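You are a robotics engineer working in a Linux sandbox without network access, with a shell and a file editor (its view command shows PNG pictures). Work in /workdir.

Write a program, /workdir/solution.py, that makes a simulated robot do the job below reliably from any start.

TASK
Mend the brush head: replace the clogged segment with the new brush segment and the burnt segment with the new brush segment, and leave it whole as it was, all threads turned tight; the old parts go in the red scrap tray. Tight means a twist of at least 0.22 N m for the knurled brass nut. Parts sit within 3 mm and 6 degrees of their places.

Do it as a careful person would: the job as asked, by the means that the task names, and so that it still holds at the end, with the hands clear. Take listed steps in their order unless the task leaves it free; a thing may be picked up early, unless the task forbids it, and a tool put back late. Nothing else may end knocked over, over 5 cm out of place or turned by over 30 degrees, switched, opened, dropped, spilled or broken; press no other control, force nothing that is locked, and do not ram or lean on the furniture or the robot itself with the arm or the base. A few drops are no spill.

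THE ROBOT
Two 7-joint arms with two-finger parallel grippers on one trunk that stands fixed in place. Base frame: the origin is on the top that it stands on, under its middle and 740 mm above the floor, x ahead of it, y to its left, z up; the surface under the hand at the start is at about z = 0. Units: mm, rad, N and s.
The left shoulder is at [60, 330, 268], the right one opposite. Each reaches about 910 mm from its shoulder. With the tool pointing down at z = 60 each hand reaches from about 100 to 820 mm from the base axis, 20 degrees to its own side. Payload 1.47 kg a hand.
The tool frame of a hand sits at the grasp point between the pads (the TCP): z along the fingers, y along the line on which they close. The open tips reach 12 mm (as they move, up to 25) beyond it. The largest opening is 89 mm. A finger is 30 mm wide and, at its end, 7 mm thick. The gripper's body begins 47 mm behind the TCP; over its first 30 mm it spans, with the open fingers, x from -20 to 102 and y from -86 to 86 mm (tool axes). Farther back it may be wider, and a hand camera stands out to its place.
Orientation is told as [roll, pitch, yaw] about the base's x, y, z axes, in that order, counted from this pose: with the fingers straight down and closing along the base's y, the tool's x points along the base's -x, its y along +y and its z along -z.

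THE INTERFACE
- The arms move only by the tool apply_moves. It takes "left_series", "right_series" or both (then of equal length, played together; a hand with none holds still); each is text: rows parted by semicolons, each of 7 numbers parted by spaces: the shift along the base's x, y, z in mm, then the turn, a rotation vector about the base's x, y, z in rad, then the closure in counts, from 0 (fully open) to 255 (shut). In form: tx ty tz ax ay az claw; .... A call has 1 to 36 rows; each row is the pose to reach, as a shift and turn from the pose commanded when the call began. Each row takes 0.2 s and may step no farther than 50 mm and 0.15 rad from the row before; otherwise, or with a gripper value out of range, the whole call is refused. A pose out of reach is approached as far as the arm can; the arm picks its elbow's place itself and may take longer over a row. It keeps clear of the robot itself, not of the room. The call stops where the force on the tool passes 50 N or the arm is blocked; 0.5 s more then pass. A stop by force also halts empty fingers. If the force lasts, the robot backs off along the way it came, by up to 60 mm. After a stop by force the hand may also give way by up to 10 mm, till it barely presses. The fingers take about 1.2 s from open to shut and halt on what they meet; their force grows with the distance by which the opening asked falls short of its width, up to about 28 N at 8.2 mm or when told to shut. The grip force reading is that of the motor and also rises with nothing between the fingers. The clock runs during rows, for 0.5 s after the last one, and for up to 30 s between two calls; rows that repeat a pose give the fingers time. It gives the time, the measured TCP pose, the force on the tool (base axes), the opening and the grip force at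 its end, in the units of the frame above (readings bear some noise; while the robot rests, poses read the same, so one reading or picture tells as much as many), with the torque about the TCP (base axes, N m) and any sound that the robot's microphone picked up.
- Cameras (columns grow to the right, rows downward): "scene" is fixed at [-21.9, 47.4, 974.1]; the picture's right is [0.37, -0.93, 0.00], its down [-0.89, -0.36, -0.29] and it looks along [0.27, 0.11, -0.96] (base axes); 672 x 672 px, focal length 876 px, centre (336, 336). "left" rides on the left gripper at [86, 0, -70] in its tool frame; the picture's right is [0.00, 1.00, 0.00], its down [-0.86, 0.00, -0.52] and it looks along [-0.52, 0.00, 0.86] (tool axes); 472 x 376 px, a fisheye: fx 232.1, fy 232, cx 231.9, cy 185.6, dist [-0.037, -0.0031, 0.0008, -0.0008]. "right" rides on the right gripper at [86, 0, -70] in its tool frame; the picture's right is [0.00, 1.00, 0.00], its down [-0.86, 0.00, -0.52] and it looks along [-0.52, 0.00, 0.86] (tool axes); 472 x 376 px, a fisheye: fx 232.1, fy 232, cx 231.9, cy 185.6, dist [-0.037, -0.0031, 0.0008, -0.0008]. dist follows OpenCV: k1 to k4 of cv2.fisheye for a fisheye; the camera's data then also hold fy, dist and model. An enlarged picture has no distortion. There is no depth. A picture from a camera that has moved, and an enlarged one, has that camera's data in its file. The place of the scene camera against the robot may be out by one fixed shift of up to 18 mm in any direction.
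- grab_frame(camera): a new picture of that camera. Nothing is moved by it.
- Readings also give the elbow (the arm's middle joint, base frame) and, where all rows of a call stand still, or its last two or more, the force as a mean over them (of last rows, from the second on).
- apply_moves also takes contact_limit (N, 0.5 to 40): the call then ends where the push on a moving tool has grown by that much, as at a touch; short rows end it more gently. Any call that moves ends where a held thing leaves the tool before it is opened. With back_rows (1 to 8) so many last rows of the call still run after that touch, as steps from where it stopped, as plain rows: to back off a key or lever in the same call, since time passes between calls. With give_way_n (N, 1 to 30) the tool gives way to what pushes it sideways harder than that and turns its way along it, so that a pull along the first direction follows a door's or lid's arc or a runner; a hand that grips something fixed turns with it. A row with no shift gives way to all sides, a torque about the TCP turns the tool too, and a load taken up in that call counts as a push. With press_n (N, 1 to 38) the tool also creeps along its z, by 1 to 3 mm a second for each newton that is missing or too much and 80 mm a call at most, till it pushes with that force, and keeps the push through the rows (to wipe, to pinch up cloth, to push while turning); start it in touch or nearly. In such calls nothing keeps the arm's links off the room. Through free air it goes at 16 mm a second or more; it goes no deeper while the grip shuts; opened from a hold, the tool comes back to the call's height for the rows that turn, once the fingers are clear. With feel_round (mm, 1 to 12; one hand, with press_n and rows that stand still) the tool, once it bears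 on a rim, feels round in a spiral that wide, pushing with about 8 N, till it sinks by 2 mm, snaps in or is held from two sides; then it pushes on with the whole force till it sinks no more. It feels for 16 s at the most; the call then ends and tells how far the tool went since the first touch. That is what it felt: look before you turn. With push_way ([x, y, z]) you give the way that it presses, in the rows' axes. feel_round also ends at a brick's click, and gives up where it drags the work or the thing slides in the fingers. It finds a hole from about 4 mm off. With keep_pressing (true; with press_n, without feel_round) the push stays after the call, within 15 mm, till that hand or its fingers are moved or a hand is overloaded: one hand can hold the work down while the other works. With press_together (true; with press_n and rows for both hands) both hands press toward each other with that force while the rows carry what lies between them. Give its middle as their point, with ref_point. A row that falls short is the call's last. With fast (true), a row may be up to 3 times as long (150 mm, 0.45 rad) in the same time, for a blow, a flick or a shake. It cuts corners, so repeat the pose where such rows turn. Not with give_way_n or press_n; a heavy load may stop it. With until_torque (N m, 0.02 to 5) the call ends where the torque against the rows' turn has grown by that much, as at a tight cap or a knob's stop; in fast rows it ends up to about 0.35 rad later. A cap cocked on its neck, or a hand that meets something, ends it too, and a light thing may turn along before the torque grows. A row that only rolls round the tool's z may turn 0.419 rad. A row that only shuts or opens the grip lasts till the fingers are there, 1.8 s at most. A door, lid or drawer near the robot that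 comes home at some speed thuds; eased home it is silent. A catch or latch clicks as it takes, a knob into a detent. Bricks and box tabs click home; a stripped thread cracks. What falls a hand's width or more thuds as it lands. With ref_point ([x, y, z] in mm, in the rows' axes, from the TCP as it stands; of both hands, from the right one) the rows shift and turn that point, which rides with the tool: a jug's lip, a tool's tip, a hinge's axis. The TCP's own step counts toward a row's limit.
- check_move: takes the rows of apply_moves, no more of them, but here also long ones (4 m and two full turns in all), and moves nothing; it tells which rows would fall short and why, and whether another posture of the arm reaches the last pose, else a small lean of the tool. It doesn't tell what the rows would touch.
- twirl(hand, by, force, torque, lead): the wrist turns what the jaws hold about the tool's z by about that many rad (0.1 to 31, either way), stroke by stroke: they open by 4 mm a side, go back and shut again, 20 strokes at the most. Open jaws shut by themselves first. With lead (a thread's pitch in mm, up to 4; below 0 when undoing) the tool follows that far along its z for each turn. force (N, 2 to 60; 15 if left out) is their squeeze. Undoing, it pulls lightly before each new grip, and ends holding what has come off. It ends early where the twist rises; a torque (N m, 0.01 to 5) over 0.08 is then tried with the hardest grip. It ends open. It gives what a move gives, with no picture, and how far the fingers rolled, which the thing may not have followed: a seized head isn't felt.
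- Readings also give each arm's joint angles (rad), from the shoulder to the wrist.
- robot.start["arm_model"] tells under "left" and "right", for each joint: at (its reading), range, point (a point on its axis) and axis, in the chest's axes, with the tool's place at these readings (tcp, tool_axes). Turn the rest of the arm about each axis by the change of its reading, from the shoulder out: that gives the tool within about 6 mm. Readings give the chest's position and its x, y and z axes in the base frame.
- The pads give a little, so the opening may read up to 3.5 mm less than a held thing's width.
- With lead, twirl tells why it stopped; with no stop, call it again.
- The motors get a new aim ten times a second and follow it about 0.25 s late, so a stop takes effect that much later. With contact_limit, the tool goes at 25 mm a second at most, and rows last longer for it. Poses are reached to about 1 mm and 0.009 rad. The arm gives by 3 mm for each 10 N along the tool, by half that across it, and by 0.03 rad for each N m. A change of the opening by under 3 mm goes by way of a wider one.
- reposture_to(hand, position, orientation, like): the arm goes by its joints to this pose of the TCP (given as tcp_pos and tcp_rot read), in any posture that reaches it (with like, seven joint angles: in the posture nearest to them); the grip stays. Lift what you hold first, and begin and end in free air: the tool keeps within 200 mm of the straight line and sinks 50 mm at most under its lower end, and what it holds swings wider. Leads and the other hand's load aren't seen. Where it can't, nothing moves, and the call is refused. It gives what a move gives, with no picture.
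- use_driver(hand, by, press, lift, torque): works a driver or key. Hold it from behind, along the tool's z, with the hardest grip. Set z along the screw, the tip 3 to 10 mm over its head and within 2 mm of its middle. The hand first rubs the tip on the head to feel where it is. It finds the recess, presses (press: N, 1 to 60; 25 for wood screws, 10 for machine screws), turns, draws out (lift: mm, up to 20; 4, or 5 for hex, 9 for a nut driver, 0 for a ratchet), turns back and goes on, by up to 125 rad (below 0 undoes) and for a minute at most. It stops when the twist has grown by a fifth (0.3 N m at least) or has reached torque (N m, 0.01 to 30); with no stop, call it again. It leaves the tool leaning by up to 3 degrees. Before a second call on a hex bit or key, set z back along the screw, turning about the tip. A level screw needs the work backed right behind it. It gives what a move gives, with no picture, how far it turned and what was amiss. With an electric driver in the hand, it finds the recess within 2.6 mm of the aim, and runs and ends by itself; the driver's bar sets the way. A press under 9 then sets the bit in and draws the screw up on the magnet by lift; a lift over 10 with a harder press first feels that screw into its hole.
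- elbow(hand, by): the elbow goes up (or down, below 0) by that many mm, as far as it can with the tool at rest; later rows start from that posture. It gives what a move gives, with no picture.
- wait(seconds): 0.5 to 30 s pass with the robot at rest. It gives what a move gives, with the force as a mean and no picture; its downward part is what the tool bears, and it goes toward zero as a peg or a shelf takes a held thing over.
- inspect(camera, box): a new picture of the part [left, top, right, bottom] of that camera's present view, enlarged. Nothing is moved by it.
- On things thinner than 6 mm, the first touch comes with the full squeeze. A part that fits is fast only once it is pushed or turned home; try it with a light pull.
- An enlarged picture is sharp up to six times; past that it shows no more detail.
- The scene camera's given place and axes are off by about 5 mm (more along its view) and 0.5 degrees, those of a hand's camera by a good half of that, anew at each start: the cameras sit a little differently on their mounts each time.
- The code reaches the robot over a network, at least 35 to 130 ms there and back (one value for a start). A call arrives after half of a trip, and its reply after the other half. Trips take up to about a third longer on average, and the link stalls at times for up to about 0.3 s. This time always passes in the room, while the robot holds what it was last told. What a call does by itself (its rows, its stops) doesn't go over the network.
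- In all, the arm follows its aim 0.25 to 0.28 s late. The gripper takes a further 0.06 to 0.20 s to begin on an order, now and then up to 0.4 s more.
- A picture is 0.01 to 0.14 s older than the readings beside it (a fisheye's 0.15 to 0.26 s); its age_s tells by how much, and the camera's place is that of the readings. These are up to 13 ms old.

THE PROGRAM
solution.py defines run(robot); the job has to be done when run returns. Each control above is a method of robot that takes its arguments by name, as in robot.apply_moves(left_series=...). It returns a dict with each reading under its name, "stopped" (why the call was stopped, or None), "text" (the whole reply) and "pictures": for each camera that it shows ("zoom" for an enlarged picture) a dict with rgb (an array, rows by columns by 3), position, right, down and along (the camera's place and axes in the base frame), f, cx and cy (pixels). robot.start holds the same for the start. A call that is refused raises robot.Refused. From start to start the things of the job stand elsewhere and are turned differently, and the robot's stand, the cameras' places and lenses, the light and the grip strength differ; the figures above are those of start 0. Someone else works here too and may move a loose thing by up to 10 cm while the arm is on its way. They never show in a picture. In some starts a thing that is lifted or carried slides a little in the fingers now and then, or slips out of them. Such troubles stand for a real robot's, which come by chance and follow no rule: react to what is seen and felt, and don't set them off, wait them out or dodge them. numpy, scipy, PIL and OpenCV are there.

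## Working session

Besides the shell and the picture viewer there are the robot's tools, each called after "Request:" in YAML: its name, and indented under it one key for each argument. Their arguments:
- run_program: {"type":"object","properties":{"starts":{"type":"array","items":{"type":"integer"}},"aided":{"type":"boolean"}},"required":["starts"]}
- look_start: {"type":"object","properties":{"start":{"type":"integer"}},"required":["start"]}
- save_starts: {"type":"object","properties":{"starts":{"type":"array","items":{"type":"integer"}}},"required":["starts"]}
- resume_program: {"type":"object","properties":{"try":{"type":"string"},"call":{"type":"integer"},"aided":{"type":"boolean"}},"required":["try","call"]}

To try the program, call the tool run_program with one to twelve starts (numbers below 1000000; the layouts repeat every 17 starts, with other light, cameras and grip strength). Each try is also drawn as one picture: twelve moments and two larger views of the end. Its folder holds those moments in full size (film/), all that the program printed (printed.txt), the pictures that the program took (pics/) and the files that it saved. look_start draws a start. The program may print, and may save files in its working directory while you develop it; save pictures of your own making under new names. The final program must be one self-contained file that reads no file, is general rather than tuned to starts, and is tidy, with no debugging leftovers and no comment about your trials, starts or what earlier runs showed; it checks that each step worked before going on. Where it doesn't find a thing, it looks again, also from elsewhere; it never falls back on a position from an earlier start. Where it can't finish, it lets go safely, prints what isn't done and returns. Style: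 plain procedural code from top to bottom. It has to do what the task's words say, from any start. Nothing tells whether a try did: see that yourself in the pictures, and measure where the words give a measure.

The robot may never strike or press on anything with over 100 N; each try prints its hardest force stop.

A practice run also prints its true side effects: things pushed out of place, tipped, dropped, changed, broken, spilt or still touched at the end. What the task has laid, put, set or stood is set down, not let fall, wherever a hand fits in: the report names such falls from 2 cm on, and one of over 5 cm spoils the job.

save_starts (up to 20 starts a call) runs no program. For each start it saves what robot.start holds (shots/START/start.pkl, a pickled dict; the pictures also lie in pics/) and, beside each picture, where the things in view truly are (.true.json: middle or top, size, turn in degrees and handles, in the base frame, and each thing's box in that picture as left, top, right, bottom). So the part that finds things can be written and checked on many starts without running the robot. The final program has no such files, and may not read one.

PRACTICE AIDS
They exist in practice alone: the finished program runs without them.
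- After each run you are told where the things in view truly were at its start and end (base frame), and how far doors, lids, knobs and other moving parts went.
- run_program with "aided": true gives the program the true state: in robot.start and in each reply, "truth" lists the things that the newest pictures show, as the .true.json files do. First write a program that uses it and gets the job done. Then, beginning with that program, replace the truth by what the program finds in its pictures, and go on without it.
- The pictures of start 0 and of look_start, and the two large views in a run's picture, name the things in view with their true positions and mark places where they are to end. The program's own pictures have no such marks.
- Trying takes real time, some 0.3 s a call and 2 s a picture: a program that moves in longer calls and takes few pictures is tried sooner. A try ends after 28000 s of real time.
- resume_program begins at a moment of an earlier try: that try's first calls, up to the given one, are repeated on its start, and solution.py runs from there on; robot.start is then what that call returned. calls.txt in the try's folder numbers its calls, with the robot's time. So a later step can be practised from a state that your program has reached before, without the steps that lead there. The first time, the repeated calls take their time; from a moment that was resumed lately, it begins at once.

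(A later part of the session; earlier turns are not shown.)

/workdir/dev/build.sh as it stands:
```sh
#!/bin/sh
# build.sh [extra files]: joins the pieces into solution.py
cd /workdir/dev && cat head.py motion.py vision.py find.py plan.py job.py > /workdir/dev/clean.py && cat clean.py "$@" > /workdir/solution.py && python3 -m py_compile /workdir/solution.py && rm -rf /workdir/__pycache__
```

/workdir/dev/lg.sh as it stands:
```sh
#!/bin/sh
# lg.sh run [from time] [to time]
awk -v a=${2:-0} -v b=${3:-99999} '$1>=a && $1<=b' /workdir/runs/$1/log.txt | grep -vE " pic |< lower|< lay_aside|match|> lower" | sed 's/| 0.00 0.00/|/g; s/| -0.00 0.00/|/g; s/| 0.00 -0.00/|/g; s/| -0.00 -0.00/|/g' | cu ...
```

```bash
cd /workdir; cat dev/find.py dev/plan.py
```

```text
# ---------------------------------------------------------------- finding things
YAWS = np.arange(48) * np.pi / 24
ATTITUDES = [(0, 0), (np.pi / 2, 0), (-np.pi / 2, 0), (0, 1.56), (0, -1.83), (np.pi, 0)]


def find_head(pictures):
    """The middle of the blue disc that has orange bristles round it, or None."""
    best, place = 0.25, None
    for picture in pictures:
        grid, low = plan_view(picture, (300, 0), 58, 600, 4.0)
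        _, high = plan_view(picture, (300, 0), 85, 600, 4.0)
        blue, orange = sample(picture["maps"]["blue"], low), sample(picture["maps"]["orange"], high)
        score = (disc_mean(blue, 48 / 4) - disc_mean(blue, 110 / 4)) * (disc_mean(orange, 88 / 4) > 0.08)
        if score.max() > best:
            best, place = score.max(), peaks(score, grid, 0.25, 100)[0]
    return place


def bristle_tops(picture, name, yaws):
    """The mean of a colour map over the bristles' tops at these places round the head."""
    patch = np.array([[POCKET_RADIUS + x, y, BRISTLE_TOP - 3] for x in range(-10, 11, 4) for y in range(-10, 11, 4)])
    return np.array([sample(picture["maps"][name], project(picture, placed(patch, at(state["head"], 0, yaw)))[None]).mean()
                     for yaw in yaws])


def name_segments(pictures):
    """Find how the head is turned; returns what each pocket holds (clogged bristles are grey, burnt ones black)."""
    yaws = np.arange(120) * np.pi / 60
    orange = sum(bristle_tops(picture, "orange", yaws) for picture in pictures)
    state["head"][5] = np.angle(np.sum(orange * np.exp(6j * yaws))) / 6
    yaws = state["head"][5] + np.arange(6) * np.pi / 3
    orange, value = (np.mean([bristle_tops(picture, name, yaws) for picture in pictures], axis=0)
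                     for name in ("orange", "value"))
    worn = sorted(np.flatnonzero(orange < 0.3), key=lambda index: value[index])
    if len(worn) != 2:
        raise Trouble(f"{len(worn)} worn segments were seen on the head instead of two")
    names = dict(zip(worn, ("burnt segment", "clogged segment")))
    return [names.get(index, "good segment") for index in range(6)]


def find_tray(picture, near, reach):
    """The tray's pose, or None."""
    turns = [(0, 0, yaw) for yaw in np.arange(60) * np.pi / 60]
    for xy in blobs(picture, "red", 60, 25, near, reach)[:3]:
        pose, quality, _ = match(picture, [(TRAY, "red")], xy, turns, 40)
        if quality > 0.33:
            return pose
    return None


def turns_of(part):
    """The ways in which a loose part may lie."""
    if part["round"]:
        return [(0, 0, 0)] + [(np.pi / 2, 0, yaw) for yaw in YAWS if part["fallen"] and is_small(part)]
    return [(*attitude, yaw) for attitude in (ATTITUDES if part["fallen"] else ATTITUDES[:1]) for yaw in YAWS]


def match_part(part, picture, xy):
    """As match, for a part that is seen at xy and lies on the bench, or on the disc that was laid aside."""
    floor, eye = 0.0, picture["position"]
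    for other in state["parts"]:
        if other is not part and other["name"] == "clamp disc" and other["place"] == "bench":
            for radius, _, top in (solid.max(axis=0) for solid, _ in other["pieces"]):
                floor = top if gap(xy + (eye[:2] - xy) * top / eye[2], other["pose"]) < radius else floor
    pose, quality, fits = match({**picture, "position": eye - [0, 0, floor]}, part["pieces"],
                                xy + (eye[:2] - xy) * floor / eye[2], turns_of(part), mirrors=part["mirrors"])
    pose[2] += floor
    fits[:, 3] += floor
    return pose, quality, fits


def sightings(part, picture, near, reach, close=False):
    """What looks like the part and is not the head or another known thing, as (quality, pose, fits), best first.

    In a close picture a round part that lies flat is also judged, and placed, by its outline."""
    picture, colour = masked(picture, [placed(WHOLE_HEAD, state["head"])]), part["pieces"][0][1]
    if part["name"] == "washer":
        # The head's foot plate is grey too, but far darker.
        plate = np.zeros_like(picture["maps"]["seen"])
        paint(plate, picture, placed(ring(PLATTER_RADIUS + 2, 0, 12), state["head"]), 1)
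        picture["maps"]["grey"] *= 1 - plate * picture["maps"]["black"]
    if is_nut(part) and close:
        # Straight under the camera its face glares nearly white.
        glare, eye = np.zeros_like(picture["maps"]["seen"]), picture["position"]
        paint(glare, picture, ring(0.3 * eye[2], part["top"]) + [*eye[:2], 0], 1)
        picture["maps"]["brass"] += glare * (picture["maps"]["grey"] - picture["maps"]["dark"])
    radius, z = (part["radius"], 0.7 * part["top"]) if part["round"] else (17, 32)
    taken = [(other["pose"], 28) for other in state["parts"] if other is not part and other["place"] in ("bench", "tray")
             and (other["pieces"][0][1] == colour or colour == "grey" and not other["round"])]
    taken += [(other["pose"], 12) for other in state["parts"] if is_nut(part) and other["name"] == "washer"]
    taken += [(state["head"], 68 if close and not part["worn"] else 84), *((shoulder, 80) for shoulder in SHOULDER.values())]
    places = [xy for xy in blobs(picture, colour, radius, z, near, reach, 0.5 - 0.4 * part["mirrors"] * part["fallen"])
              if on_mat(xy) > -10 and all(gap(xy, place) > size for place, size in taken)]
    found = []
    for xy in sorted(places, key=lambda xy: gap(xy, near))[:8]:
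        pose, quality, fits = match_part(part, picture, xy)
        quality += 0.28 * part["mirrors"] * any(pose[3:5])
        if close and part["round"]:
            flat, _, agree = fit_edges([picture], [part["outline"]], fits[0, 1:], [0, 1], (7, 4, 2, 1))
            agree /= max(sample(picture["maps"]["seen"], project(picture, placed(ring(radius + 2, z), flat))[None]).mean(), 0.5)
            if agree > 0.7 or not any(pose[3:5]):
                pose, quality, fits[:, 1:] = flat, (quality + agree) / 2, flat
        if quality > (0.45 if close else 0.35) and on_mat(middle_of(part, pose)) > (0 if close else -10):
            found.append((quality, pose, fits))
    return sorted(found, key=lambda sighting: gap(sighting[1], near) / 400 - sighting[0])


def shows_boss(picture, pose):
    """Whether the nut that lies flat at the pose has the dark line of its boss on its upper face."""
    rays = np.array([ring(radius, 15) for radius in np.arange(7.5, 14.6, 0.25)])
    shade = sample(picture["maps"]["brightness"], project(picture, placed(rays, pose))) + 1e-3
    level = np.minimum(np.maximum.accumulate(shade), np.maximum.accumulate(shade[::-1])[::-1])
    return np.median((1 - shade / level).max(axis=0)) > 0.045


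def locate(part, picture, near, reach):
    """Find a loose part in the picture within reach of a place, and note its pose."""
    found = sightings(part, picture, near, reach, close=True)
    if not found:
        return False
    _, pose, fits = found[0]
    stayed = gap(middle_of(part, pose), middle_of(part, part["pose"])) < 13
    part["scores"] = fits[:, 0] / np.abs(fits[:, 0]).max() + stayed * part["scores"]
    pose = fits[part["scores"].argmax(), 1:]
    if part["worn"] and not any(pose[3:5]):
        # All of one colour, it hardly shows toe from heel, so it keeps the way round that it had.
        pose[5] = part["pose"][5] + wrap(2 * (pose[5] - part["pose"][5])) / 2
    if is_nut(part) and not any(pose[3:5]) and shows_boss(picture, pose):
        pose, _, _ = fit_edges([picture], [part["outline"]], pose + [0, 0, part["top"], np.pi, 0, 0], [0, 1], (4, 2, 1))
    part["pose"] = pose
    return True


def strange(part, picture):
    """Where the picture shows the part's colour on the head, although the head without it has another there."""
    colour = "dark" if part["worn"] else part["pieces"][0][1]
    alike = ("grey", "dark") if colour in ("grey", "dark") else (colour,)
    solids = [(placed(solid, other["pose"]), shade) for other in state["parts"] if other["place"] == "head"
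              for solid, shade in other["pieces"]] + [(placed(STUD, state["head"]), "grey")]
    expected = np.ones_like(picture["maps"]["seen"])
    paint(expected, picture, placed(PLATTER, state["head"]), colour == "grey")
    for solid, shade in sorted(solids, key=lambda piece: piece[0][:, 2].max()):
        paint(expected, picture, solid, shade in alike)
    return picture["maps"][colour] * (1 - cv2.dilate(expected, np.ones((5, 5))))


def ringed(picture, pixels):
    """For each place of a plan view in mm steps, how much of a washer's two edges shows round it."""
    down, across = np.gradient(cv2.GaussianBlur(sample(picture["maps"]["brightness"], pixels), (0, 0), 0.7))
    field = (across + 1j * down) ** 2 / (across ** 2 + down ** 2 + 0.015 ** 2)
    offset = np.arange(-16, 17) + 1j * np.arange(-16, 17)[:, None]
    weight = sum(np.exp(-((np.abs(offset) - radius) / 0.7) ** 2) for radius in (6.5, 14))
    kernel = weight / weight.sum() * np.exp(2j * np.angle(offset))
    return cv2.filter2D(field.real, -1, kernel.real) + cv2.filter2D(field.imag, -1, kernel.imag)


def find_on_head(part, pictures):
    """The middle of a part that lies on the head, from where pictures from three sides agree on it; or None."""
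    views, radius = [strange(part, picture) for picture in pictures], 0.9 * part["radius"] if part["round"] else 16
    points, scores = [], []
    for z in np.arange(PLATTER_TOP + 3, BRISTLE_TOP + min(part["radius"], 25), 2.0):
        planes = [plan_view(picture, state["head"], z, 135) for picture in pictures]
        shades = np.sort([sample(view, pixels) for view, (_, pixels) in zip(views, planes)], axis=0)
        score = disc_mean(0.3 * shades[0] + 0.7 * shades[1], radius)
        if part["name"] == "washer":
            rings = np.sort([ringed(picture, plan_view(picture, state["head"], z + 4, 135)[1]) for picture in pictures], axis=0)
            score = np.maximum(score, 0.37 * (rings[1] + rings[2]))
        near = np.linalg.norm(planes[0][0] - state["head"][:2], axis=2) < PLATTER_RADIUS
        scores.append(score[near])
        points.append(np.c_[planes[0][0][near], np.full(near.sum(), z)])
    points, scores = np.concatenate(points), np.concatenate(scores)
    best = (scores > 0.93 * scores.max()) & (np.linalg.norm(points - points[scores.argmax()], axis=1) < 40)
    return points[best].mean(axis=0) if scores.max() > 0.4 else None


# ---------------------------------------------------------------- room to work in
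MAP_HALF, MAP_STEP = 560.0, 4.0
# Points of the hand, and how far each has to stay from the other arm's axis.
HAND_OUTLINE = np.array([[0, 86, 47], [0, -86, 47], [-102, 0, 47], [0, 0, 47], [0, 0, 270]])
ARM_MARGINS = np.array([52, 52, 52, 123, 123])
WRIST = ring(50, 150, 250, 350)[::6]


def cells(points):
    return (points[..., :2] - state["map_centre"] + MAP_HALF) / MAP_STEP


def map_bench(pictures):
    """Note for each place how far it is from the edge of the bare mat; the things of the job count as mat."""
    state["map_centre"] = state["head"][:2].copy()
    mat = np.max([sample(picture["maps"]["mat"], plan_view(picture, state["head"], 0, MAP_HALF, MAP_STEP)[1])
                  for picture in pictures], axis=0)
    shapes = [placed(ring(125, 0), state["head"]), placed(brick(-108, 108, -88, 88, 0), state["tray"])]
    shapes += [placed(ring(140, 0), at(shoulder, 0)) for shoulder in SHOULDER.values()]
    shapes += [placed(ring(48, 0), part["pose"]) for part in state["parts"] if part["place"] == "bench"]
    for shape in shapes:
        cv2.fillConvexPoly(mat, cv2.convexHull(np.round(cells(shape)).astype(np.int32)), 1.0)
    bare = cv2.morphologyEx(cv2.medianBlur(mat, 3), cv2.MORPH_CLOSE, np.ones((5, 5))) > 0.4
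    state["margin"] = MAP_STEP * (distance_transform_edt(bare) - distance_transform_edt(~bare))


def on_mat(points):
    """How far inside the bare mat these places lie; less than 0 off it."""
    x, y = np.clip(np.round(cells(points)).astype(int), 0, len(state["margin"]) - 1).T
    return state["margin"][y, x]


def prism(solid, pose, is_round):
    """An upright prism round the solid: its middle and yaw, its radius or half length and width, and its top."""
    corners = placed(solid, np.r_[0, 0, 0, pose[3:5], 0])
    low, high = corners.min(axis=0), corners.max(axis=0)
    middle = placed((low + high) / 2, at(pose, 0, pose[5]))
    return at(middle, 0, pose[5]), (high - low)[:1 if is_round else 2] / 2, pose[2] + high[2]


def obstacles(ignore=None):
    """What stands on the bench, as prisms."""
    walls = [brick(-85, 85, y, y + 8, TRAY_TOP) for y in (-65, 57)] + [brick(x, x + 8, -65, 65, TRAY_TOP) for x in (-85, 77)]
    return ([prism(solid, state["head"], True) for solid in (PLATTER, STUD)]
            + [prism(solid, state["tray"], False) for solid in walls]
            + [prism(solid, part["pose"], part["round"] and upright(part)) for part in state["parts"]
               if part is not ignore and part["place"] != "hand" for solid, _ in part["pieces"]])


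def room(points, things):
    """Each point's distance from the nearest thing. What is not mat counts as a steep hill, as the leaflet is one."""
    distance = 0.8 * (on_mat(points) + points[:, 2] / 1.4)
    for middle, size, top in things:
        offset = points[:, :2] - middle[:2]
        if len(size) == 1:
            side = np.linalg.norm(offset, axis=1) - size[0]
        else:
            side = np.max(np.abs(offset @ np.c_[unit(middle[5]), unit(middle[5] + np.pi / 2)]) - size, axis=1)
        distance = np.minimum(distance, np.maximum(side, points[:, 2] - top))
    return distance


def clearance(pose, opening, things):
    """The hand's distance from the nearest thing; a slanted wrist also has to stay over the bare mat."""
    free = room(placed(hand_points(opening), pose), things).min()
    return min(free, on_mat(placed(WRIST, pose)).min()) if abs(pose[4]) > 0.5 else free


def in_reach(pose, hand=None):
    """Whether the arm is neither stretched out at this pose nor folded up, with the wrist at its shoulder."""
    wrist_span = span(placed(WRIST, pose).mean(axis=0), hand)
    return NEAR_REACH < span(pose, hand) < FAR_REACH and wrist_span > NEAR_REACH + np.interp(abs(pose[4]), (0, 0.3, 1), (0, 10, -15))


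def low_approaches(pose, opening, things, part):
    """Beside the other arm the wrist only fits low down, so the hand comes to a part aslant from farther out."""
    other, low, routes = OTHER[state["hand"]], at_height(pose, pose[2] + 60), []
    if part and part["place"] != "hand" and span(pose, other) < 230:
        points = np.r_[placed(hand_points(opening), pose), placed(corners_of(part), part["pose"])] - pose[:3]
        for turn in (0, -0.6, 0.6, -1.2, 1.2):
            stage = np.r_[pose[:2] + 110 * unit(bearing(pose, other) + turn), TRAVEL_HEIGHT, pose[3:]]
            if all(room(points + between[:3], things).min() > 4 for between in np.linspace(stage, low, 12)):
                routes.append([stage, low])
    return routes[:2]


def go_over(pose, low_routes=()):
    """Go to the spot over the pose, straight or by way of the head, if the arm can go on to the pose from there."""
    hover = at_height(pose, max(pose[2], TRAVEL_HEIGHT))
    middle = [np.r_[state["head"][:2], max(aim()[2], hover[2]), end[3:]] for end in (aim(), hover)]
    for route in (*low_routes, [hover], [*middle, hover]):
        if reachable([*route, pose]):
            for waypoint in route:
                move(waypoint)
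            state["way_out"] = [] if route[-1] is hover else route
            return True
    return False


def go_to_best(options, opening, part=None):
    """Of the options (cost, pose, what for), go over the cheapest that has room and is in reach; returns it."""
    things, ranked = obstacles(part), []
    for cost, pose, purpose in options:
        free, turn = clearance(pose, opening, things), abs(wrist(pose))
        if free > -3 and in_reach(pose):
            cost += 6 * np.exp(-free / 2.5) + 1.5 * (turn > WRIST_RANGE) + 0.05 * (turn + abs(wrist(pose) - wrist(aim())))
            beside_arm = [span(point, OTHER[state["hand"]]) for point in placed(HAND_OUTLINE, pose)]
            ranked.append((cost + 0.6 * max(0, *(ARM_MARGINS - beside_arm)), pose, purpose))
    rise()
    for _ in range(min(len(ranked), 24)):
        _, pose, purpose = min(ranked, key=lambda option: option[0])
        if go_over(pose, low_approaches(pose, opening, things, part)):
            return pose, purpose
        # What is much like a pose out of reach is tried later.
        ranked = [(cost + 1.5 * (gap(other, pose) < 40 and np.abs(wrap(other[3:] - pose[3:])).max() < 0.1), other, what)
                  for cost, other, what in ranked if other is not pose]
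    return None, None


def go_over_head(pose):
    rise()
    if go_over(pose):
        return
    if not state["held"]:
        take_turn(state["hand"])
    if state["held"] or not go_over(pose):
        raise OutOfReach("the hand cannot reach its place on the head")


def go_to_view(xy, z, turn=0.0):
    """Bring the camera to where it looks down on xy: low down past the head, high up from the side `turn` asks for."""
    options, berth = [], 118 + 1.6 * np.clip(115 - gap(xy, state["head"]), 0, 35)
    for back, yaw in product((0, 70, 140), aim()[5] + np.arange(8) * np.pi / 4):
        pose, cost = at(xy[:2] - back * unit(yaw), z, yaw), abs(wrap(yaw - aim()[5] - turn))
        if z < 300 and on_mat(placed(HAND_OUTLINE, pose)).min() < -30:
            continue
        if z < 200:
            sight = xy[:2] - (back + 86) * unit(yaw) * BRISTLE_TOP / (z + 70)
            options.append((cost + back / 100 + 0.1 * max(0, berth - gap(sight, state["head"])), pose, None))
        elif gap(pose, state["aim"][OTHER[state["hand"]]]) > 250:
            options.append((cost + abs(back - 70) / 100, pose, None))
    return go_to_best(options, FULL_OPENING)[0] is not None


def free_spots(part, hands):
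    """Bare places on the mat for the part, in easy reach of these hands, near the head; as (cost, place)."""
    ticks = np.arange(-400, 401, 8.0)
    grid = np.dstack(np.meshgrid(ticks, ticks)).reshape(-1, 2) + state["head"][:2]
    points, things = np.c_[grid, np.zeros(len(grid))], [(state["tray"], [85, 65], TRAY_TOP), *obstacles(part)]
    free = room(points, things)
    score = 1000 - np.linalg.norm(grid - state["head"][:2], axis=1)
    score -= 6 * np.maximum(0, part["radius"] + 48 - free) + 1000 * (free < part["radius"] + 14)
    if is_nut(part):
        # It rolls easily, so it is kept well away from tray, head and the mat's edge, and if it can be near both arms.
        score -= 2.5 * np.maximum(0, 150 - room(points, things[:2]))
    for hand, shoulder in SHOULDER.items():
        reach = np.linalg.norm(grid - shoulder, axis=1)
        score -= 3 * np.maximum(0, 280 - reach) + (3 if hand in hands else is_nut(part)) * np.maximum(0, reach - 600)
    spots = []
    while score.max() > 0 and len(spots) < (8 if np.allclose(part["rest"], np.eye(4)) else 14):
        spots.append((-score.max() / 100, grid[score.argmax()]))
        score[np.linalg.norm(grid - spots[-1][1], axis=1) < 50] = 0
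    return spots
```

```bash
cd /workdir; cat dev/vision.py
```

```text
# ---------------------------------------------------------------- pictures
COLOURS = ("mat", "red", "orange", "brass", "blue", "grey", "dark")
MAT_COLOUR = np.array([0.78, 1.0, 0.79])
BEHIND = -1e4  # the pixel given for a point that is not in front of the camera


def ramp(values, low, high):
    return np.clip((values - low) / (high - low), 0.0, 1.0)


def white_balance(rgb):
    """The gains that undo a camera's colour cast, from the green mat in one of its pictures."""
    r, g, b = np.moveaxis(rgb.astype(float), 2, 0)
    mat = (r + b < 1.8 * g) & (r < 1.1 * g) & (g > 50)
    if mat.mean() < 0.05:
        return np.ones(3)
    gains = MAT_COLOUR / np.median(rgb[mat], axis=0)
    return gains / gains[1]


def colour_maps(rgb, gains):
    """How much each pixel looks like each material (0 to 1), and plain shades to find edges in."""
    rgb = np.minimum(rgb * gains, 255 * gains.min()).astype(np.float32)
    r, g, b = np.moveaxis(rgb, 2, 0)
    smooth = cv2.GaussianBlur(rgb, (0, 0), 1.0)
    hue, _, value = np.moveaxis(cv2.cvtColor(smooth, cv2.COLOR_RGB2HSV), 2, 0)
    hue = (hue + 60) % 360 - 60
    strength = (value - smooth.min(axis=2)) / (value + 12)

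    def band(low, high, least):
        return ramp(hue, low - 3, low + 3) * ramp(-hue, -high - 3, -high + 3) * ramp(strength, least - 0.06, least + 0.06)

    level = np.percentile(value, 75)
    maps = {"mat": band(70, 160, 0.11) * ramp(value, 0.2 * level, 0.32 * level),
            "red": band(-20, 7, 0.33) * ramp(value, 0.25 * level, 0.4 * level),
            "orange": band(9, 31, 0.4), "brass": band(31, 58, 0.36), "blue": band(205, 250, 0.33)}
    maps["grey"] = np.clip(1 - sum(maps.values()), 0, 1)
    maps["dark"] = maps["grey"] * ramp(-value, -1.0 * level, -0.75 * level)
    maps["black"] = ramp(-value, -0.6 * level, -0.45 * level)
    maps.update(seen=np.ones_like(value), value=value, brightness=np.sqrt(b + g) / 10,
                darkness=-np.sqrt(r + g + b) / 12, blueness=(b - r) / (b + r + 30), redness=2 * (r - g) / (r + g + 30))
    return maps


def paint(image, picture, solid, value):
    pixels = project(picture, solid)
    ahead = pixels[pixels[:, 0] != BEHIND].astype(np.int32)
    if len(ahead):
        cv2.fillConvexPoly(image, cv2.convexHull(ahead), float(value))


def masked(picture, solids):
    """The picture with what these solids hide counted as unseen."""
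    maps, seen = dict(picture["maps"]), np.ones_like(picture["maps"]["seen"])
    for solid in solids:
        paint(seen, picture, solid, 0)
    for name in (*COLOURS, "seen"):
        maps[name] = maps[name] * seen
    return {**picture, "maps": maps}


def prepared(picture, hand=None, load=()):
    """The picture with its colour maps; a hand's picture without its own fingers and their load."""
    picture = {**picture, "hand": hand, "maps": colour_maps(picture["rgb"], state["gains"][hand or "scene"])}
    if hand is None:
        return picture
    pose = np.r_[state["reply"][f"{hand}_tcp_pos"], state["reply"][f"{hand}_tcp_rot"]]
    picture["tool"] = turn_of(pose[3:])
    return masked(picture, [placed(solid, pose) for solid in [*finger_solids(state["reply"][f"{hand}_opening"]), *load]])


def photo(camera=None):
    camera, part = camera or state["hand"], state["held"]
    picture = state["robot"].grab_frame(camera=camera)["pictures"][camera]
    load = [placed(solid, pose_of(np.linalg.inv(part["grip"]))) for solid, _ in part["pieces"]] if part else []
    return prepared(picture, None if camera == "scene" else camera, load)


def close_up(point, radius):
    """An enlarged picture by the hand at work that shows about `radius` mm round the point."""
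    hand = state["hand"]
    lens = {**state["robot"].start["pictures"][hand], "hand": None}
    then = np.r_[state["robot"].start[f"{hand}_tcp_pos"], state["robot"].start[f"{hand}_tcp_rot"]]
    point = (frame(then) @ np.linalg.inv(frame(measured())) @ np.r_[point[:3], 1])[:3]
    half = int(np.clip(lens["f"] * np.arctan(radius / np.linalg.norm(point - lens["position"])), 45, 130))
    size = np.array(lens["rgb"].shape[1::-1])
    x, y = np.clip(project(lens, point), half, size - half).astype(int).tolist()
    reply = state["robot"].inspect(camera=hand, box=[x - half, y - half, x + half, y + half])
    return prepared(reply["pictures"]["zoom"], hand)


def camera_of(picture, mount=None):
    """The camera's place and axes, corrected by how it really sits on the hand."""
    position, axes = picture["position"], np.array([picture[k] for k in ("right", "down", "along")])
    if picture["hand"] is None:
        return position, axes
    mount = state["mount"][picture["hand"]] if mount is None else mount
    turn = Rotation.from_rotvec(picture["tool"] @ mount[3:]).as_matrix()
    return position + picture["tool"] @ mount[:3], axes @ turn.T


def project(picture, points, mount=None):
    position, axes = camera_of(picture, mount)
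    local = (np.asarray(points, float) - position) @ axes.T
    side = np.maximum(np.hypot(local[..., 0], local[..., 1]), 1e-9)
    angle = np.arctan2(side, local[..., 2])
    if picture.get("model") == "fisheye":
        radius = angle * (1 + sum(k * angle ** (2 * n + 2) for n, k in enumerate(picture["dist"])))
    else:
        radius = np.tan(np.minimum(angle, 1.45))
    focal = np.array([picture["f"], picture.get("fy", picture["f"])])
    pixels = local[..., :2] * (radius / side)[..., None] * focal + [picture["cx"], picture["cy"]]
    return np.where(angle[..., None] < 1.4, pixels, BEHIND)


def sample(image, pixels):
    pixels = np.asarray(pixels, np.float32) - 0.5
    return cv2.remap(image, pixels[..., 0], pixels[..., 1], cv2.INTER_LINEAR, borderValue=0)


def edges_of(picture, solid, shade, colour, pose, reach, mount=None):
    """Look for a convex solid's outline within reach (mm) of where the pose puts it.

    Returns the solid's points on the outline, the pixels found, the normals and the weights."""
    corners = project(picture, placed(solid, pose), mount)
    hull = cv2.convexHull(corners.astype(np.float32), returnPoints=False).ravel()
    loop = np.r_[hull, hull[0]]
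    length = np.r_[0, np.cumsum(np.linalg.norm(np.diff(corners[loop], axis=0), axis=1))]
    stations = np.linspace(0, length[-1], 100, endpoint=False) + length[-1] / 200
    side = np.searchsorted(length, stations) - 1
    points = np.stack([np.interp(stations, length, solid[loop, k]) for k in range(3)], axis=1)
    pixels = project(picture, placed(points, pose), mount)
    along = corners[loop[side + 1]] - corners[loop[side]]
    along /= np.linalg.norm(along, axis=1, keepdims=True)
    normals = along[:, ::-1] * [1, -1]
    normals *= np.sign(np.sum(normals * (pixels - corners[hull].mean(axis=0))))
    reach *= picture["f"] / np.linalg.norm(pose[:3] - picture["position"])
    offsets = np.arange(-reach - 2, reach + 2.01, 0.25)
    lines = pixels[:, None] + offsets[:, None] * normals[:, None]
    profile = sum(sample(picture["maps"][shade], lines + k * along[:, None]) for k in (-1.5, 0, 1.5)) / 3
    fall = -gaussian_filter1d(profile, 3.5, axis=1, order=1, mode="nearest")
    best = np.argmax(fall * np.exp(-0.5 * (offsets / reach) ** 2), axis=1)
    rows = np.arange(len(best))
    for _ in range(3):
        best = np.clip(best, 1, len(offsets) - 2)
        best = best + np.sign(fall[rows, best + 1] - fall[rows, best - 1]).astype(int) * (
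            np.maximum(fall[rows, best + 1], fall[rows, best - 1]) > fall[rows, best])
    size = np.array(picture["rgb"].shape[1::-1])
    inside = np.all((lines > 2) & (lines < size - 2), axis=(1, 2)) & (np.abs(offsets[best]) < reach + 1)
    weights = ramp(fall[rows, best], 0.002, 0.012) * inside * sample(picture["maps"]["seen"], lines).min(axis=1)
    pixels = pixels + offsets[best, None] * normals
    return points, pixels, normals, weights * sample(picture["maps"][colour], (pixels - 3.5 * normals)[None])[0]


def fit_edges(pictures, model, pose, free, reaches, mount=None):
    """Refine the free ones of the pose's six numbers (and the mount, if given) on the model's outlines.

    The model lists (solid, shade, colour). Returns the pose, the mount and the share of edges that agree."""
    def unpack(x):
        moved = np.array(pose, float)
        moved[free] = x[:len(free)]
        return moved, (None if mount is None else x[len(free):])

    def misses(x, found):
        moved, sitting = unpack(x)
        return np.concatenate([weights * np.sum((project(picture, placed(points, moved), sitting) - pixels) * normals, axis=1)
                               for picture, points, pixels, normals, weights in found])

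    def cost(x, found, scale):
        prior = [] if mount is None else x[len(free):] / [3, 3, 3, 0.005, 0.005, 0.005]
        return np.r_[scale * np.arctan(misses(x, found) / scale), prior]

    x = np.r_[np.array(pose, float)[free], [] if mount is None else mount]
    for reach in reaches:
        moved, sitting = unpack(x)
        found = [(picture, *edges_of(picture, *piece, moved, reach, sitting)) for picture in pictures for piece in model]
        x = least_squares(cost, x, args=(found, max(0.8, reach)), x_scale="jac", max_nfev=12).x
    weights = np.concatenate([item[4] for item in found])
    agree = np.mean((np.abs(misses(x, found)) < weights) & (weights > 0.2))
    return *unpack(x), agree


def plan_view(picture, centre, z, half, step=1.0):
    """For a square of the level plane at height z (rows along y), where each point lies in the picture."""
    ticks = np.arange(-half, half + step / 2, step)
    x, y = np.meshgrid(centre[0] + ticks, centre[1] + ticks)
    return np.dstack([x, y]), project(picture, np.dstack([x, y, np.full_like(x, z)]))


def disc_mean(image, radius):
    ticks = np.arange(-int(radius), int(radius) + 1)
    kernel = (np.hypot(*np.meshgrid(ticks, ticks)) <= radius).astype(np.float32)
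    return cv2.filter2D(image, -1, kernel / kernel.sum(), borderType=cv2.BORDER_CONSTANT)


def peaks(score, grid, least, apart):
    """The best places of a score, best first, each at least `apart` mm from the others."""
    found, score = [], score.copy()
    while score.max() > least and len(found) < 40:
        near = np.linalg.norm(grid - grid.reshape(-1, 2)[score.argmax()], axis=2) < apart
        found.append(grid[near & (score > 0.9 * score.max())].mean(axis=0))
        score[near] = 0
    return found


def blobs(picture, colour, radius, z, centre, reach, fill=0.5):
    """Places within reach of the centre where a patch of this colour and radius has mat or tray round it."""
    step = 3.0
    grid, pixels = plan_view(picture, centre, z, reach + radius + 40, step)
    shade = sample(picture["maps"][colour], pixels)
    ground = sample(picture["maps"]["mat"] + picture["maps"]["red"] * (colour != "red"), pixels)
    inner, outer = disc_mean(shade, 0.8 * radius / step), disc_mean(shade, (radius + 40) / step)
    score = (inner - outer) * (inner > fill) * (disc_mean(ground, (radius + 40) / step) > 0.12)
    return peaks(score * (np.abs(grid - centre[:2]).max(axis=2) < reach), grid, fill / 2, 2 * radius)


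def match(picture, pieces, xy, turns, slack=16, mirrors=0.0):
    """The resting pose near xy whose outline and colours fit the picture best, and how well (1 at best).

    Also returns, for each of the turns, its score followed by its best pose."""
    corners = np.concatenate([solid for solid, _ in pieces])
    eye = camera_of(picture)[0]
    z = 0.5 * corners[:, 2].max()
    size = int(np.linalg.norm(corners - [0, 0, z], axis=1).max() * 1.5) + 6
    _, pixels = plan_view(picture, xy, z, size + slack)
    view = {name: sample(picture["maps"][name], pixels) for name in (*COLOURS, "seen")}
    evidence = {colour: 1.3 * view[colour] - 0.3 * view["seen"] - 0.7 * view["mat"] for _, colour in pieces}
    best, fits = (-np.inf,), []
    for turn in turns:
        turned = placed(corners, np.r_[0, 0, 0, turn])
        middle = (turned.min(axis=0) + turned.max(axis=0))[:2] / 2
        pose = np.r_[xy - middle, -turned[:, 2].min() if any(turn[:2]) else 0.0, turn]
        masks = {colour: np.zeros((2 * size + 1,) * 2, np.float32) for colour in evidence}
        for solid, colour in sorted(pieces, key=lambda piece: placed(piece[0], pose)[:, 2].mean()):
            points = placed(solid, pose)
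            rays = points[points[:, 2] >= mirrors * points[:, 2].max() - 0.01] - eye
            flat = eye[:2] + rays[:, :2] * (z - eye[2]) / rays[:, 2:] - xy + size
            hull = cv2.convexHull(np.round(flat * 16).astype(np.int32))
            for name, mask in masks.items():
                cv2.fillConvexPoly(mask, hull, float(name == colour), shift=4)
        score = sum(cv2.matchTemplate(evidence[name], mask, cv2.TM_CCORR) for name, mask in masks.items())
        _, top, _, (x, y) = cv2.minMaxLoc(score)
        pose[:2] += [x - slack, y - slack]
        fits.append([top, *pose])
        if top > best[0]:
            best = (top, pose, sum(masks.values()), x, y)
    top, pose, body, x, y = best
    halo = cv2.dilate(body, np.ones((13, 13))) > cv2.dilate(body, np.ones((5, 5)))
    spill = view[pieces[0][1]][y:y + len(body), x:x + len(body)][halo].mean()
    return pose, top / body.sum() - spill, np.array(fits)
```

```bash
cd /workdir; ls runs | tail -15; W=200 dev/lg.sh 067_start141 280 360; cat runs/067_start141/printed.txt
```

```text
064_start127
065_start127
066_start127
067_start134
067_start135
067_start136
067_start137
067_start138
067_start139
067_start140
067_start141
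067_start142
067_start143
067_start144
067_start145
  280   feel 93.50 5.00 8 -> False z 93.60 F [-0.1, -0.5, -0.1] op 45.60
  288   close_on good segment True op 31.90 [451.9 66.9 93.7 | -1.31] wrist 2.42
  288  > lay_aside good segment left
  294   go_to_best 96 -> [267.3 147.3 47.0 | -2.09] wrist 1.8 span 276
  300    feel 22.00 4.00 41 -> True z 47.60 F [0.2, 0.6, 0.9] op 31.90
  305    let_go good segment bench [267.3 147.3 0.0 | -2.09]
  305 < clear_way True
  305 > pick_from_bench brass nut left
  310  go_to_best 96 -> [481.1 6.2 29.0 | -0.79] wrist 3.0 span 531
  313  fit_edges redness [484.5 -7.5 0.0 | 0.00] -> [483.5 -5.6 0.0 | 0.00] agree 0.52 
  313  fit_edges redness [483.5 -5.6 16.0 | 3.14 0.00 0.00] -> [484.9 -7.0 16.0 | 3.14 0.00 0.00] agree 0.34 
  313  locate brass nut True [484.9 -7.0 16.0 | 3.14 0.00 0.00] 
  318  feel 29.54 5.00 8 -> False z 30.90 F [-1.4, 1.5, 3.6] op 40.10
  324  close_on brass nut True op 34.60 [477.3 0.3 29.5 | -0.78] wrist 3.03
  324 > lay_aside brass nut left
  327  REPLY apply_moves {} stopped= stopped in row 23 (left hand): the held thing left the tool; the commanded pose is now the measured one | heard: thud
  333  ! go_to_best Dropped the brass nut slipped out of the fingers
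  333 ! lay_aside Dropped the brass nut slipped out of the fingers
  333 > go_after brass nut
  334  REPLY apply_moves {} stopped= None | heard: thud, thud, thud, thud
  336 > pick_from_bench brass nut left
  336  > search brass nut
  339   go_to_best 23 -> [259.8 8.7 170.0 | -2.48] wrist 1.7 span 378
  339   locate brass nut False [259.8 8.7 0.0 | 0.00] 
  343   go_to_best 3 -> [277.8 147.5 260.0 | -1.70] wrist 2.1 span 284
  345   go_to_best 3 -> [277.9 147.5 380.0 | -1.70] wrist 2.1 span 284
  349   go_to_best 3 -> [370.8 94.0 380.0 | 3.80] wrist 1.3 span 390
  360   go_to_best 22 -> [258.8 0.1 170.0 | 0.66] wrist -1.5 span 385
  360   locate brass nut False [259.8 8.7 0.0 | 0.00] 
Looking again, as the brass nut slipped out of the fingers.
Making room, as the brass nut could not be found and picked up.
Looking again, as the brass nut slipped out of the fingers.
Making room, as the brass nut could not be found and picked up.
Stopped: the brass nut could not be found and picked up. Not done: take off nut, washer and clamp disc; replace the clogged segment; replace the burnt segment; put disc, washer and nut back and turn the nut tight; put the old segments in the scrap tray.
sim time 544
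```

```bash
cd /workdir; W=170 dev/lg.sh 067_start141 80 280 | head -120; ls runs/067_start141 runs/067_start141/pics | head -80
```

```text
   85  close_on brass nut True op 33.80 [434.8 130.9 109.9 | 0.15] wrist -2.50
   88  turn_nut 5.00 -> None z 84.77 tq -0.04 F [-1.3, -2.4, -0.7] wrist 2.50
   95  close_on brass nut True op 32.70 [435.7 130.9 110.9 | 0.15] wrist -2.50
   98  turn_nut 5.00 -> None z 85.97 tq -0.03 F [-0.8, -4.8, 0.2] wrist 2.50
  105  close_on brass nut True op 33.90 [435.9 130.9 111.7 | 0.15] wrist -2.50
  108  turn_nut 5.00 -> None z 87.16 tq -0.04 F [3.4, -3.5, -4.1] wrist 2.50
  110  feel 118.16 6.00 -> True z 112.70 F [1.4, -3.7, -1.4] op 33.90
  118  close_on brass nut True op 32.80 [435.3 131.1 112.6 | 0.15] wrist -2.50
  122  turn_nut 5.00 -> None z 88.36 tq -0.03 F [1.8, -2.1, -0.6] wrist 2.50
  123  feel 119.36 6.00 -> True z 114.00 F [-1.5, -2.6, -0.3] op 32.80
  130  close_on brass nut True op 33.70 [435.7 131.0 114.7 | 0.15] wrist -2.50
  134  turn_nut 5.00 -> None z 89.55 tq 0.00 F [0.1, -3.7, 0.6] wrist 2.50
  135  feel 120.55 6.00 -> False z 120.20 F [0.3, 0.5, -0.7] op 33.70
  135 > lay_aside brass nut left
  137  REPLY apply_moves {} stopped= stopped in row 14 (left hand): the held thing left the tool; the commanded pose is now the measured one | heard: thud
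  141  ! go_to_best Dropped the brass nut slipped out of the fingers
  141 ! lay_aside Dropped the brass nut slipped out of the fingers
  141 > go_after brass nut
  144 > pick_from_bench brass nut left
  144  > search brass nut
  147   go_to_best 23 -> [244.6 10.0 170.0 | -2.05] wrist 2.1 span 369
  147   locate brass nut False [244.6 10.0 0.0 | 0.00] 
  151   go_to_best 3 -> [378.0 52.4 260.0 | 3.45] wrist 1.0 span 422
  154   go_to_best 7 -> [546.0 118.9 170.0 | -2.05] wrist 1.5 span 530
  154   fit_edges redness [480.9 -8.8 0.0 | 0.00] -> [481.9 -6.9 0.0 | 0.00] agree 0.36 
  154   locate brass nut True [492.3 -0.2 17.0 | 1.57 0.00 4.97] 
  154  < search True
  154  go_to_best 11 -> None 
  154  > take_turn right
  161  > search brass nut
  172   go_to_best 7 -> [492.3 -0.2 170.0 | 5.60] wrist 1.8 span 544
  172   fit_edges redness [484.1 -2.9 0.0 | 0.00] -> [484.3 -2.1 0.0 | 0.00] agree 0.75 
  172   fit_edges redness [484.3 -2.1 16.0 | 3.14 0.00 0.00] -> [485.5 -2.5 16.0 | 3.14 0.00 0.00] agree 0.54 
  172   locate brass nut True [485.5 -2.5 16.0 | 3.14 0.00 0.00] 
  172  < search True
  172  go_to_best 96 -> None 
  172  > take_turn left
  184  > search brass nut
  188   go_to_best 7 -> [351.7 -43.7 170.0 | 6.58] wrist -1.9 span 474
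  188   fit_edges redness [488.7 -2.1 0.0 | 0.00] -> [487.4 -2.0 0.0 | 0.00] agree 0.64 
  188   fit_edges redness [488.7 -2.1 16.0 | 3.14 0.00 0.00] -> [488.9 -1.6 16.0 | 3.14 0.00 0.00] agree 0.60 
  188   locate brass nut True [488.9 -1.6 16.0 | 3.14 0.00 0.00] 
  188  < search True
  188  go_to_best 96 -> None 
  188 ! pick_from_bench HemmedIn the brass nut could not be found and picked up
  188 > clear_way brass nut
  188  > pull_clear brass nut
  188   go_to_best 0 -> None 
  188   > take_turn right
  198   go_to_best 0 -> None 
  198  < pull_clear False
  198  > take_turn left
  204  > pick_from_head washer
  208   go_to_best 80 -> [435.3 131.3 97.9 | 1.18] wrist -1.5 span 425
  214   feel 98.40 5.00 8 -> False z 99.50 F [-0.6, 0.4, -0.4] op 37.30
  217   close_on washer True op 26.10 [434.8 131.3 98.0 | 1.18] wrist -1.47
  217  > lay_aside washer left
  222   go_to_best 96 -> [299.3 59.3 25.9 | 1.18] wrist -1.1 span 361
  228    feel 0.90 4.00 41 -> True z 25.90 F [0.4, 0.4, 0.8] op 26.10
  233    let_go washer bench [299.3 59.3 0.0 | 0.00]
  233  > pick_from_head clamp disc
  237   go_to_best 80 -> [435.3 131.3 83.8 | 1.96] wrist -0.7 span 425
  242   feel 84.30 5.00 8 -> False z 85.90 F [0.2, 0.6, 0.0] op 52.10
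  244   close_on clamp disc True op 39.60 [435.2 131.1 83.4 | 1.96] wrist -0.69
  244  > lay_aside clamp disc left
  250   go_to_best 96 -> [411.3 315.3 29.8 | 2.49] wrist -0.6 span 352
  257    feel 4.80 4.00 41 -> True z 29.70 F [-0.4, 0.5, -0.8] op 38.90
  261    let_go clamp disc bench [411.3 315.3 0.0 | 0.52]
  261  > measure_pockets
  266   fit_edges darkness [435.3 131.3 0.0 | -0.26] -> [434.9 131.5 0.0 | -0.26] agree 0.64 
  266  > pick_from_head good segment
  274   go_to_best 300 -> [452.3 67.5 93.0 | -1.31] wrist 2.4 span 472
  280   feel 93.50 5.00 8 -> False z 93.60 F [-0.1, -0.5, -0.1] op 45.60
runs/067_start141:
calls.txt
film
film.png
log.txt
pics
printed.txt
s001_survey.pkl
s002_survey.pkl
s003_survey.pkl
s004_survey.pkl
s005_survey.pkl
s006_look_closely.pkl
s007_search.pkl
s008_look_closely.pkl
s009_look_closely.pkl
s010_look_closely.pkl
s011_measure_pockets.pkl
s012_pick_from_bench.pkl
s013_look_closely.pkl
s014_search.pkl
s015_search.pkl
s016_search.pkl
s017_look_closely.pkl
s018_look_closely.pkl
s019_look_closely.pkl
s020_look_closely.pkl
s021_look_closely.pkl
s022_look_closely.pkl
s023_look_closely.pkl
s024_search.pkl
s025_search.pkl
s026_search.pkl
s027_look_closely.pkl
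s028_look_closely.pkl
s029_look_closely.pkl
s030_look_closely.pkl
s031_look_closely.pkl
s032_look_closely.pkl
s033_look_closely.pkl
s034_search.pkl
s035_search.pkl
s036_search.pkl
s037_look_closely.pkl
s038_look_closely.pkl
s039_look_closely.pkl
s040_look_closely.pkl
s041_look_closely.pkl
s042_look_closely.pkl
solution.py

runs/067_start141/pics:
000_left.json
000_left.png
000_right.json
000_right.png
000_scene.json
000_scene.png
008_left.json
008_left.png
012_left.json
012_left.png
016_zoom.json
016_zoom.png
020_zoom.json
020_zoom.png
024_zoom.json
024_zoom.png
090_zoom.json
090_zoom.png
094_left.json
094_left.png
097_zoom.json
097_zoom.png
107_zoom.json
107_zoom.png
115_zoom.json
115_zoom.png
160_zoom.json
160_zoom.png
```

```bash
cd /workdir/dev && ./build.sh && python3 - <<'E'
import ast,re
src=open('/workdir/solution.py').read()
t=ast.parse(src)
names=[n.id for n in ast.walk(t) if isinstance(n,ast.Name) and isinstance(n.ctx,ast.Load)]
top=[]
for n in t.body:
    if isinstance(n,(ast.FunctionDef,ast.ClassDef)): top.append(n.name)
    elif isinstance(n,ast.Assign):
        top+= [m.id for x in n.targets for m in ast.walk(x) if isinstance(m,ast.Name)]
    elif isinstance(n,(ast.Import,ast.ImportFrom)): top+=[a.asname or a.name for a in n.names]
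print('unused top', [n for n in top if n not in names])
print('dup', {n for n in top if top.count(n)>1})
for f in ast.walk(t):
    if isinstance(f,ast.FunctionDef):
        loads={n.id for n in ast.walk(f) if isinstance(n,ast.Name) and isinstance(n.ctx,ast.Load)}
        stores={n.id for n in ast.walk(f) if isinstance(n,ast.Name) and isinstance(n.ctx,ast.Store)}|{a.arg for a in f.args.args}
        u=stores-loads-{'_'}
        if u: print(f.name,u)
        sh=stores&set(top)
        if sh: print('shadow',f.name,sh)
L=src.split('\n')
print(len(L),'lines; >120:',sum(len(l)>120 for l in L), 'max',max(map(len,L)))
for i,l in enumerate(L):
    if len(l)>120: print(i+1,len(l),l.strip()[:100])
E
```

```text
unused top ['run']
dup set()
1759 lines; >120: 19 max 137
432 122 return ramp(hue, low - 3, low + 3) * ramp(-hue, -high - 3, -high + 3) * ramp(strength, least - 0.06,
470 121 return masked(picture, [placed(solid, pose) for solid in [*finger_solids(state["reply"][f"{hand}_ope
567 126 return np.concatenate([weights * np.sum((project(picture, placed(points, moved), sitting) - pixels) 
577 121 found = [(picture, *edges_of(picture, *piece, moved, reach, sitting)) for picture in pictures for pi
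675 123 return np.array([sample(picture["maps"][name], project(picture, placed(patch, at(state["head"], 0, y
741 121 taken = [(other["pose"], 28) for other in state["parts"] if other is not part and other["place"] in 
744 125 taken += [(state["head"], 68 if close and not part["worn"] else 84), *((shoulder, 80) for shoulder i
753 128 agree /= max(sample(picture["maps"]["seen"], project(picture, placed(ring(radius + 2, z), flat))[Non
819 128 rings = np.sort([ringed(picture, plan_view(picture, state["head"], z + 4, 135)[1]) for picture in pi
871 125 walls = [brick(-85, 85, y, y + 8, TRAY_TOP) for y in (-65, 57)] + [brick(x, x + 8, -65, 65, TRAY_TOP
900 133 return NEAR_REACH < span(pose, hand) < FAR_REACH and wrist_span > NEAR_REACH + np.interp(abs(pose[4]
934 122 cost += 6 * np.exp(-free / 2.5) + 1.5 * (turn > WRIST_RANGE) + 0.05 * (turn + abs(wrist(pose) - wris
1025 125 # A fallen part is taken from straight above, or aslant from its top's side to be set down a quarter
1096 121 cost += sum(1.5 * (abs(grip[:3, 1] @ bad[:3, 1]) > 0.9) + 1.5 * np.allclose(grip, bad) for bad in pa
1157 127 styles += [(0.0, 26 + 8.5 * lean, side, lean * np.cos(side), turn) for side in (0, np.pi) for turn i
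1250 129 + 2 * (not in_reach(again, next_hand)) for again in (holding_at(part, pose, next_grip) for pose in p
1666 126 model = [(PLATTER, "brightness", "grey"), (DISC + [0, 0, 54], "blueness", "blue"), (NUT + [0, 0, 80]
1670 137 state["head"], state["mount"][state["main"]], agree = fit_edges(close, model, state["head"], [0, 1],
1705 129 spare = min((other for other in spares if other["place"] == "bench"), key=lambda other: gap(other["p
```

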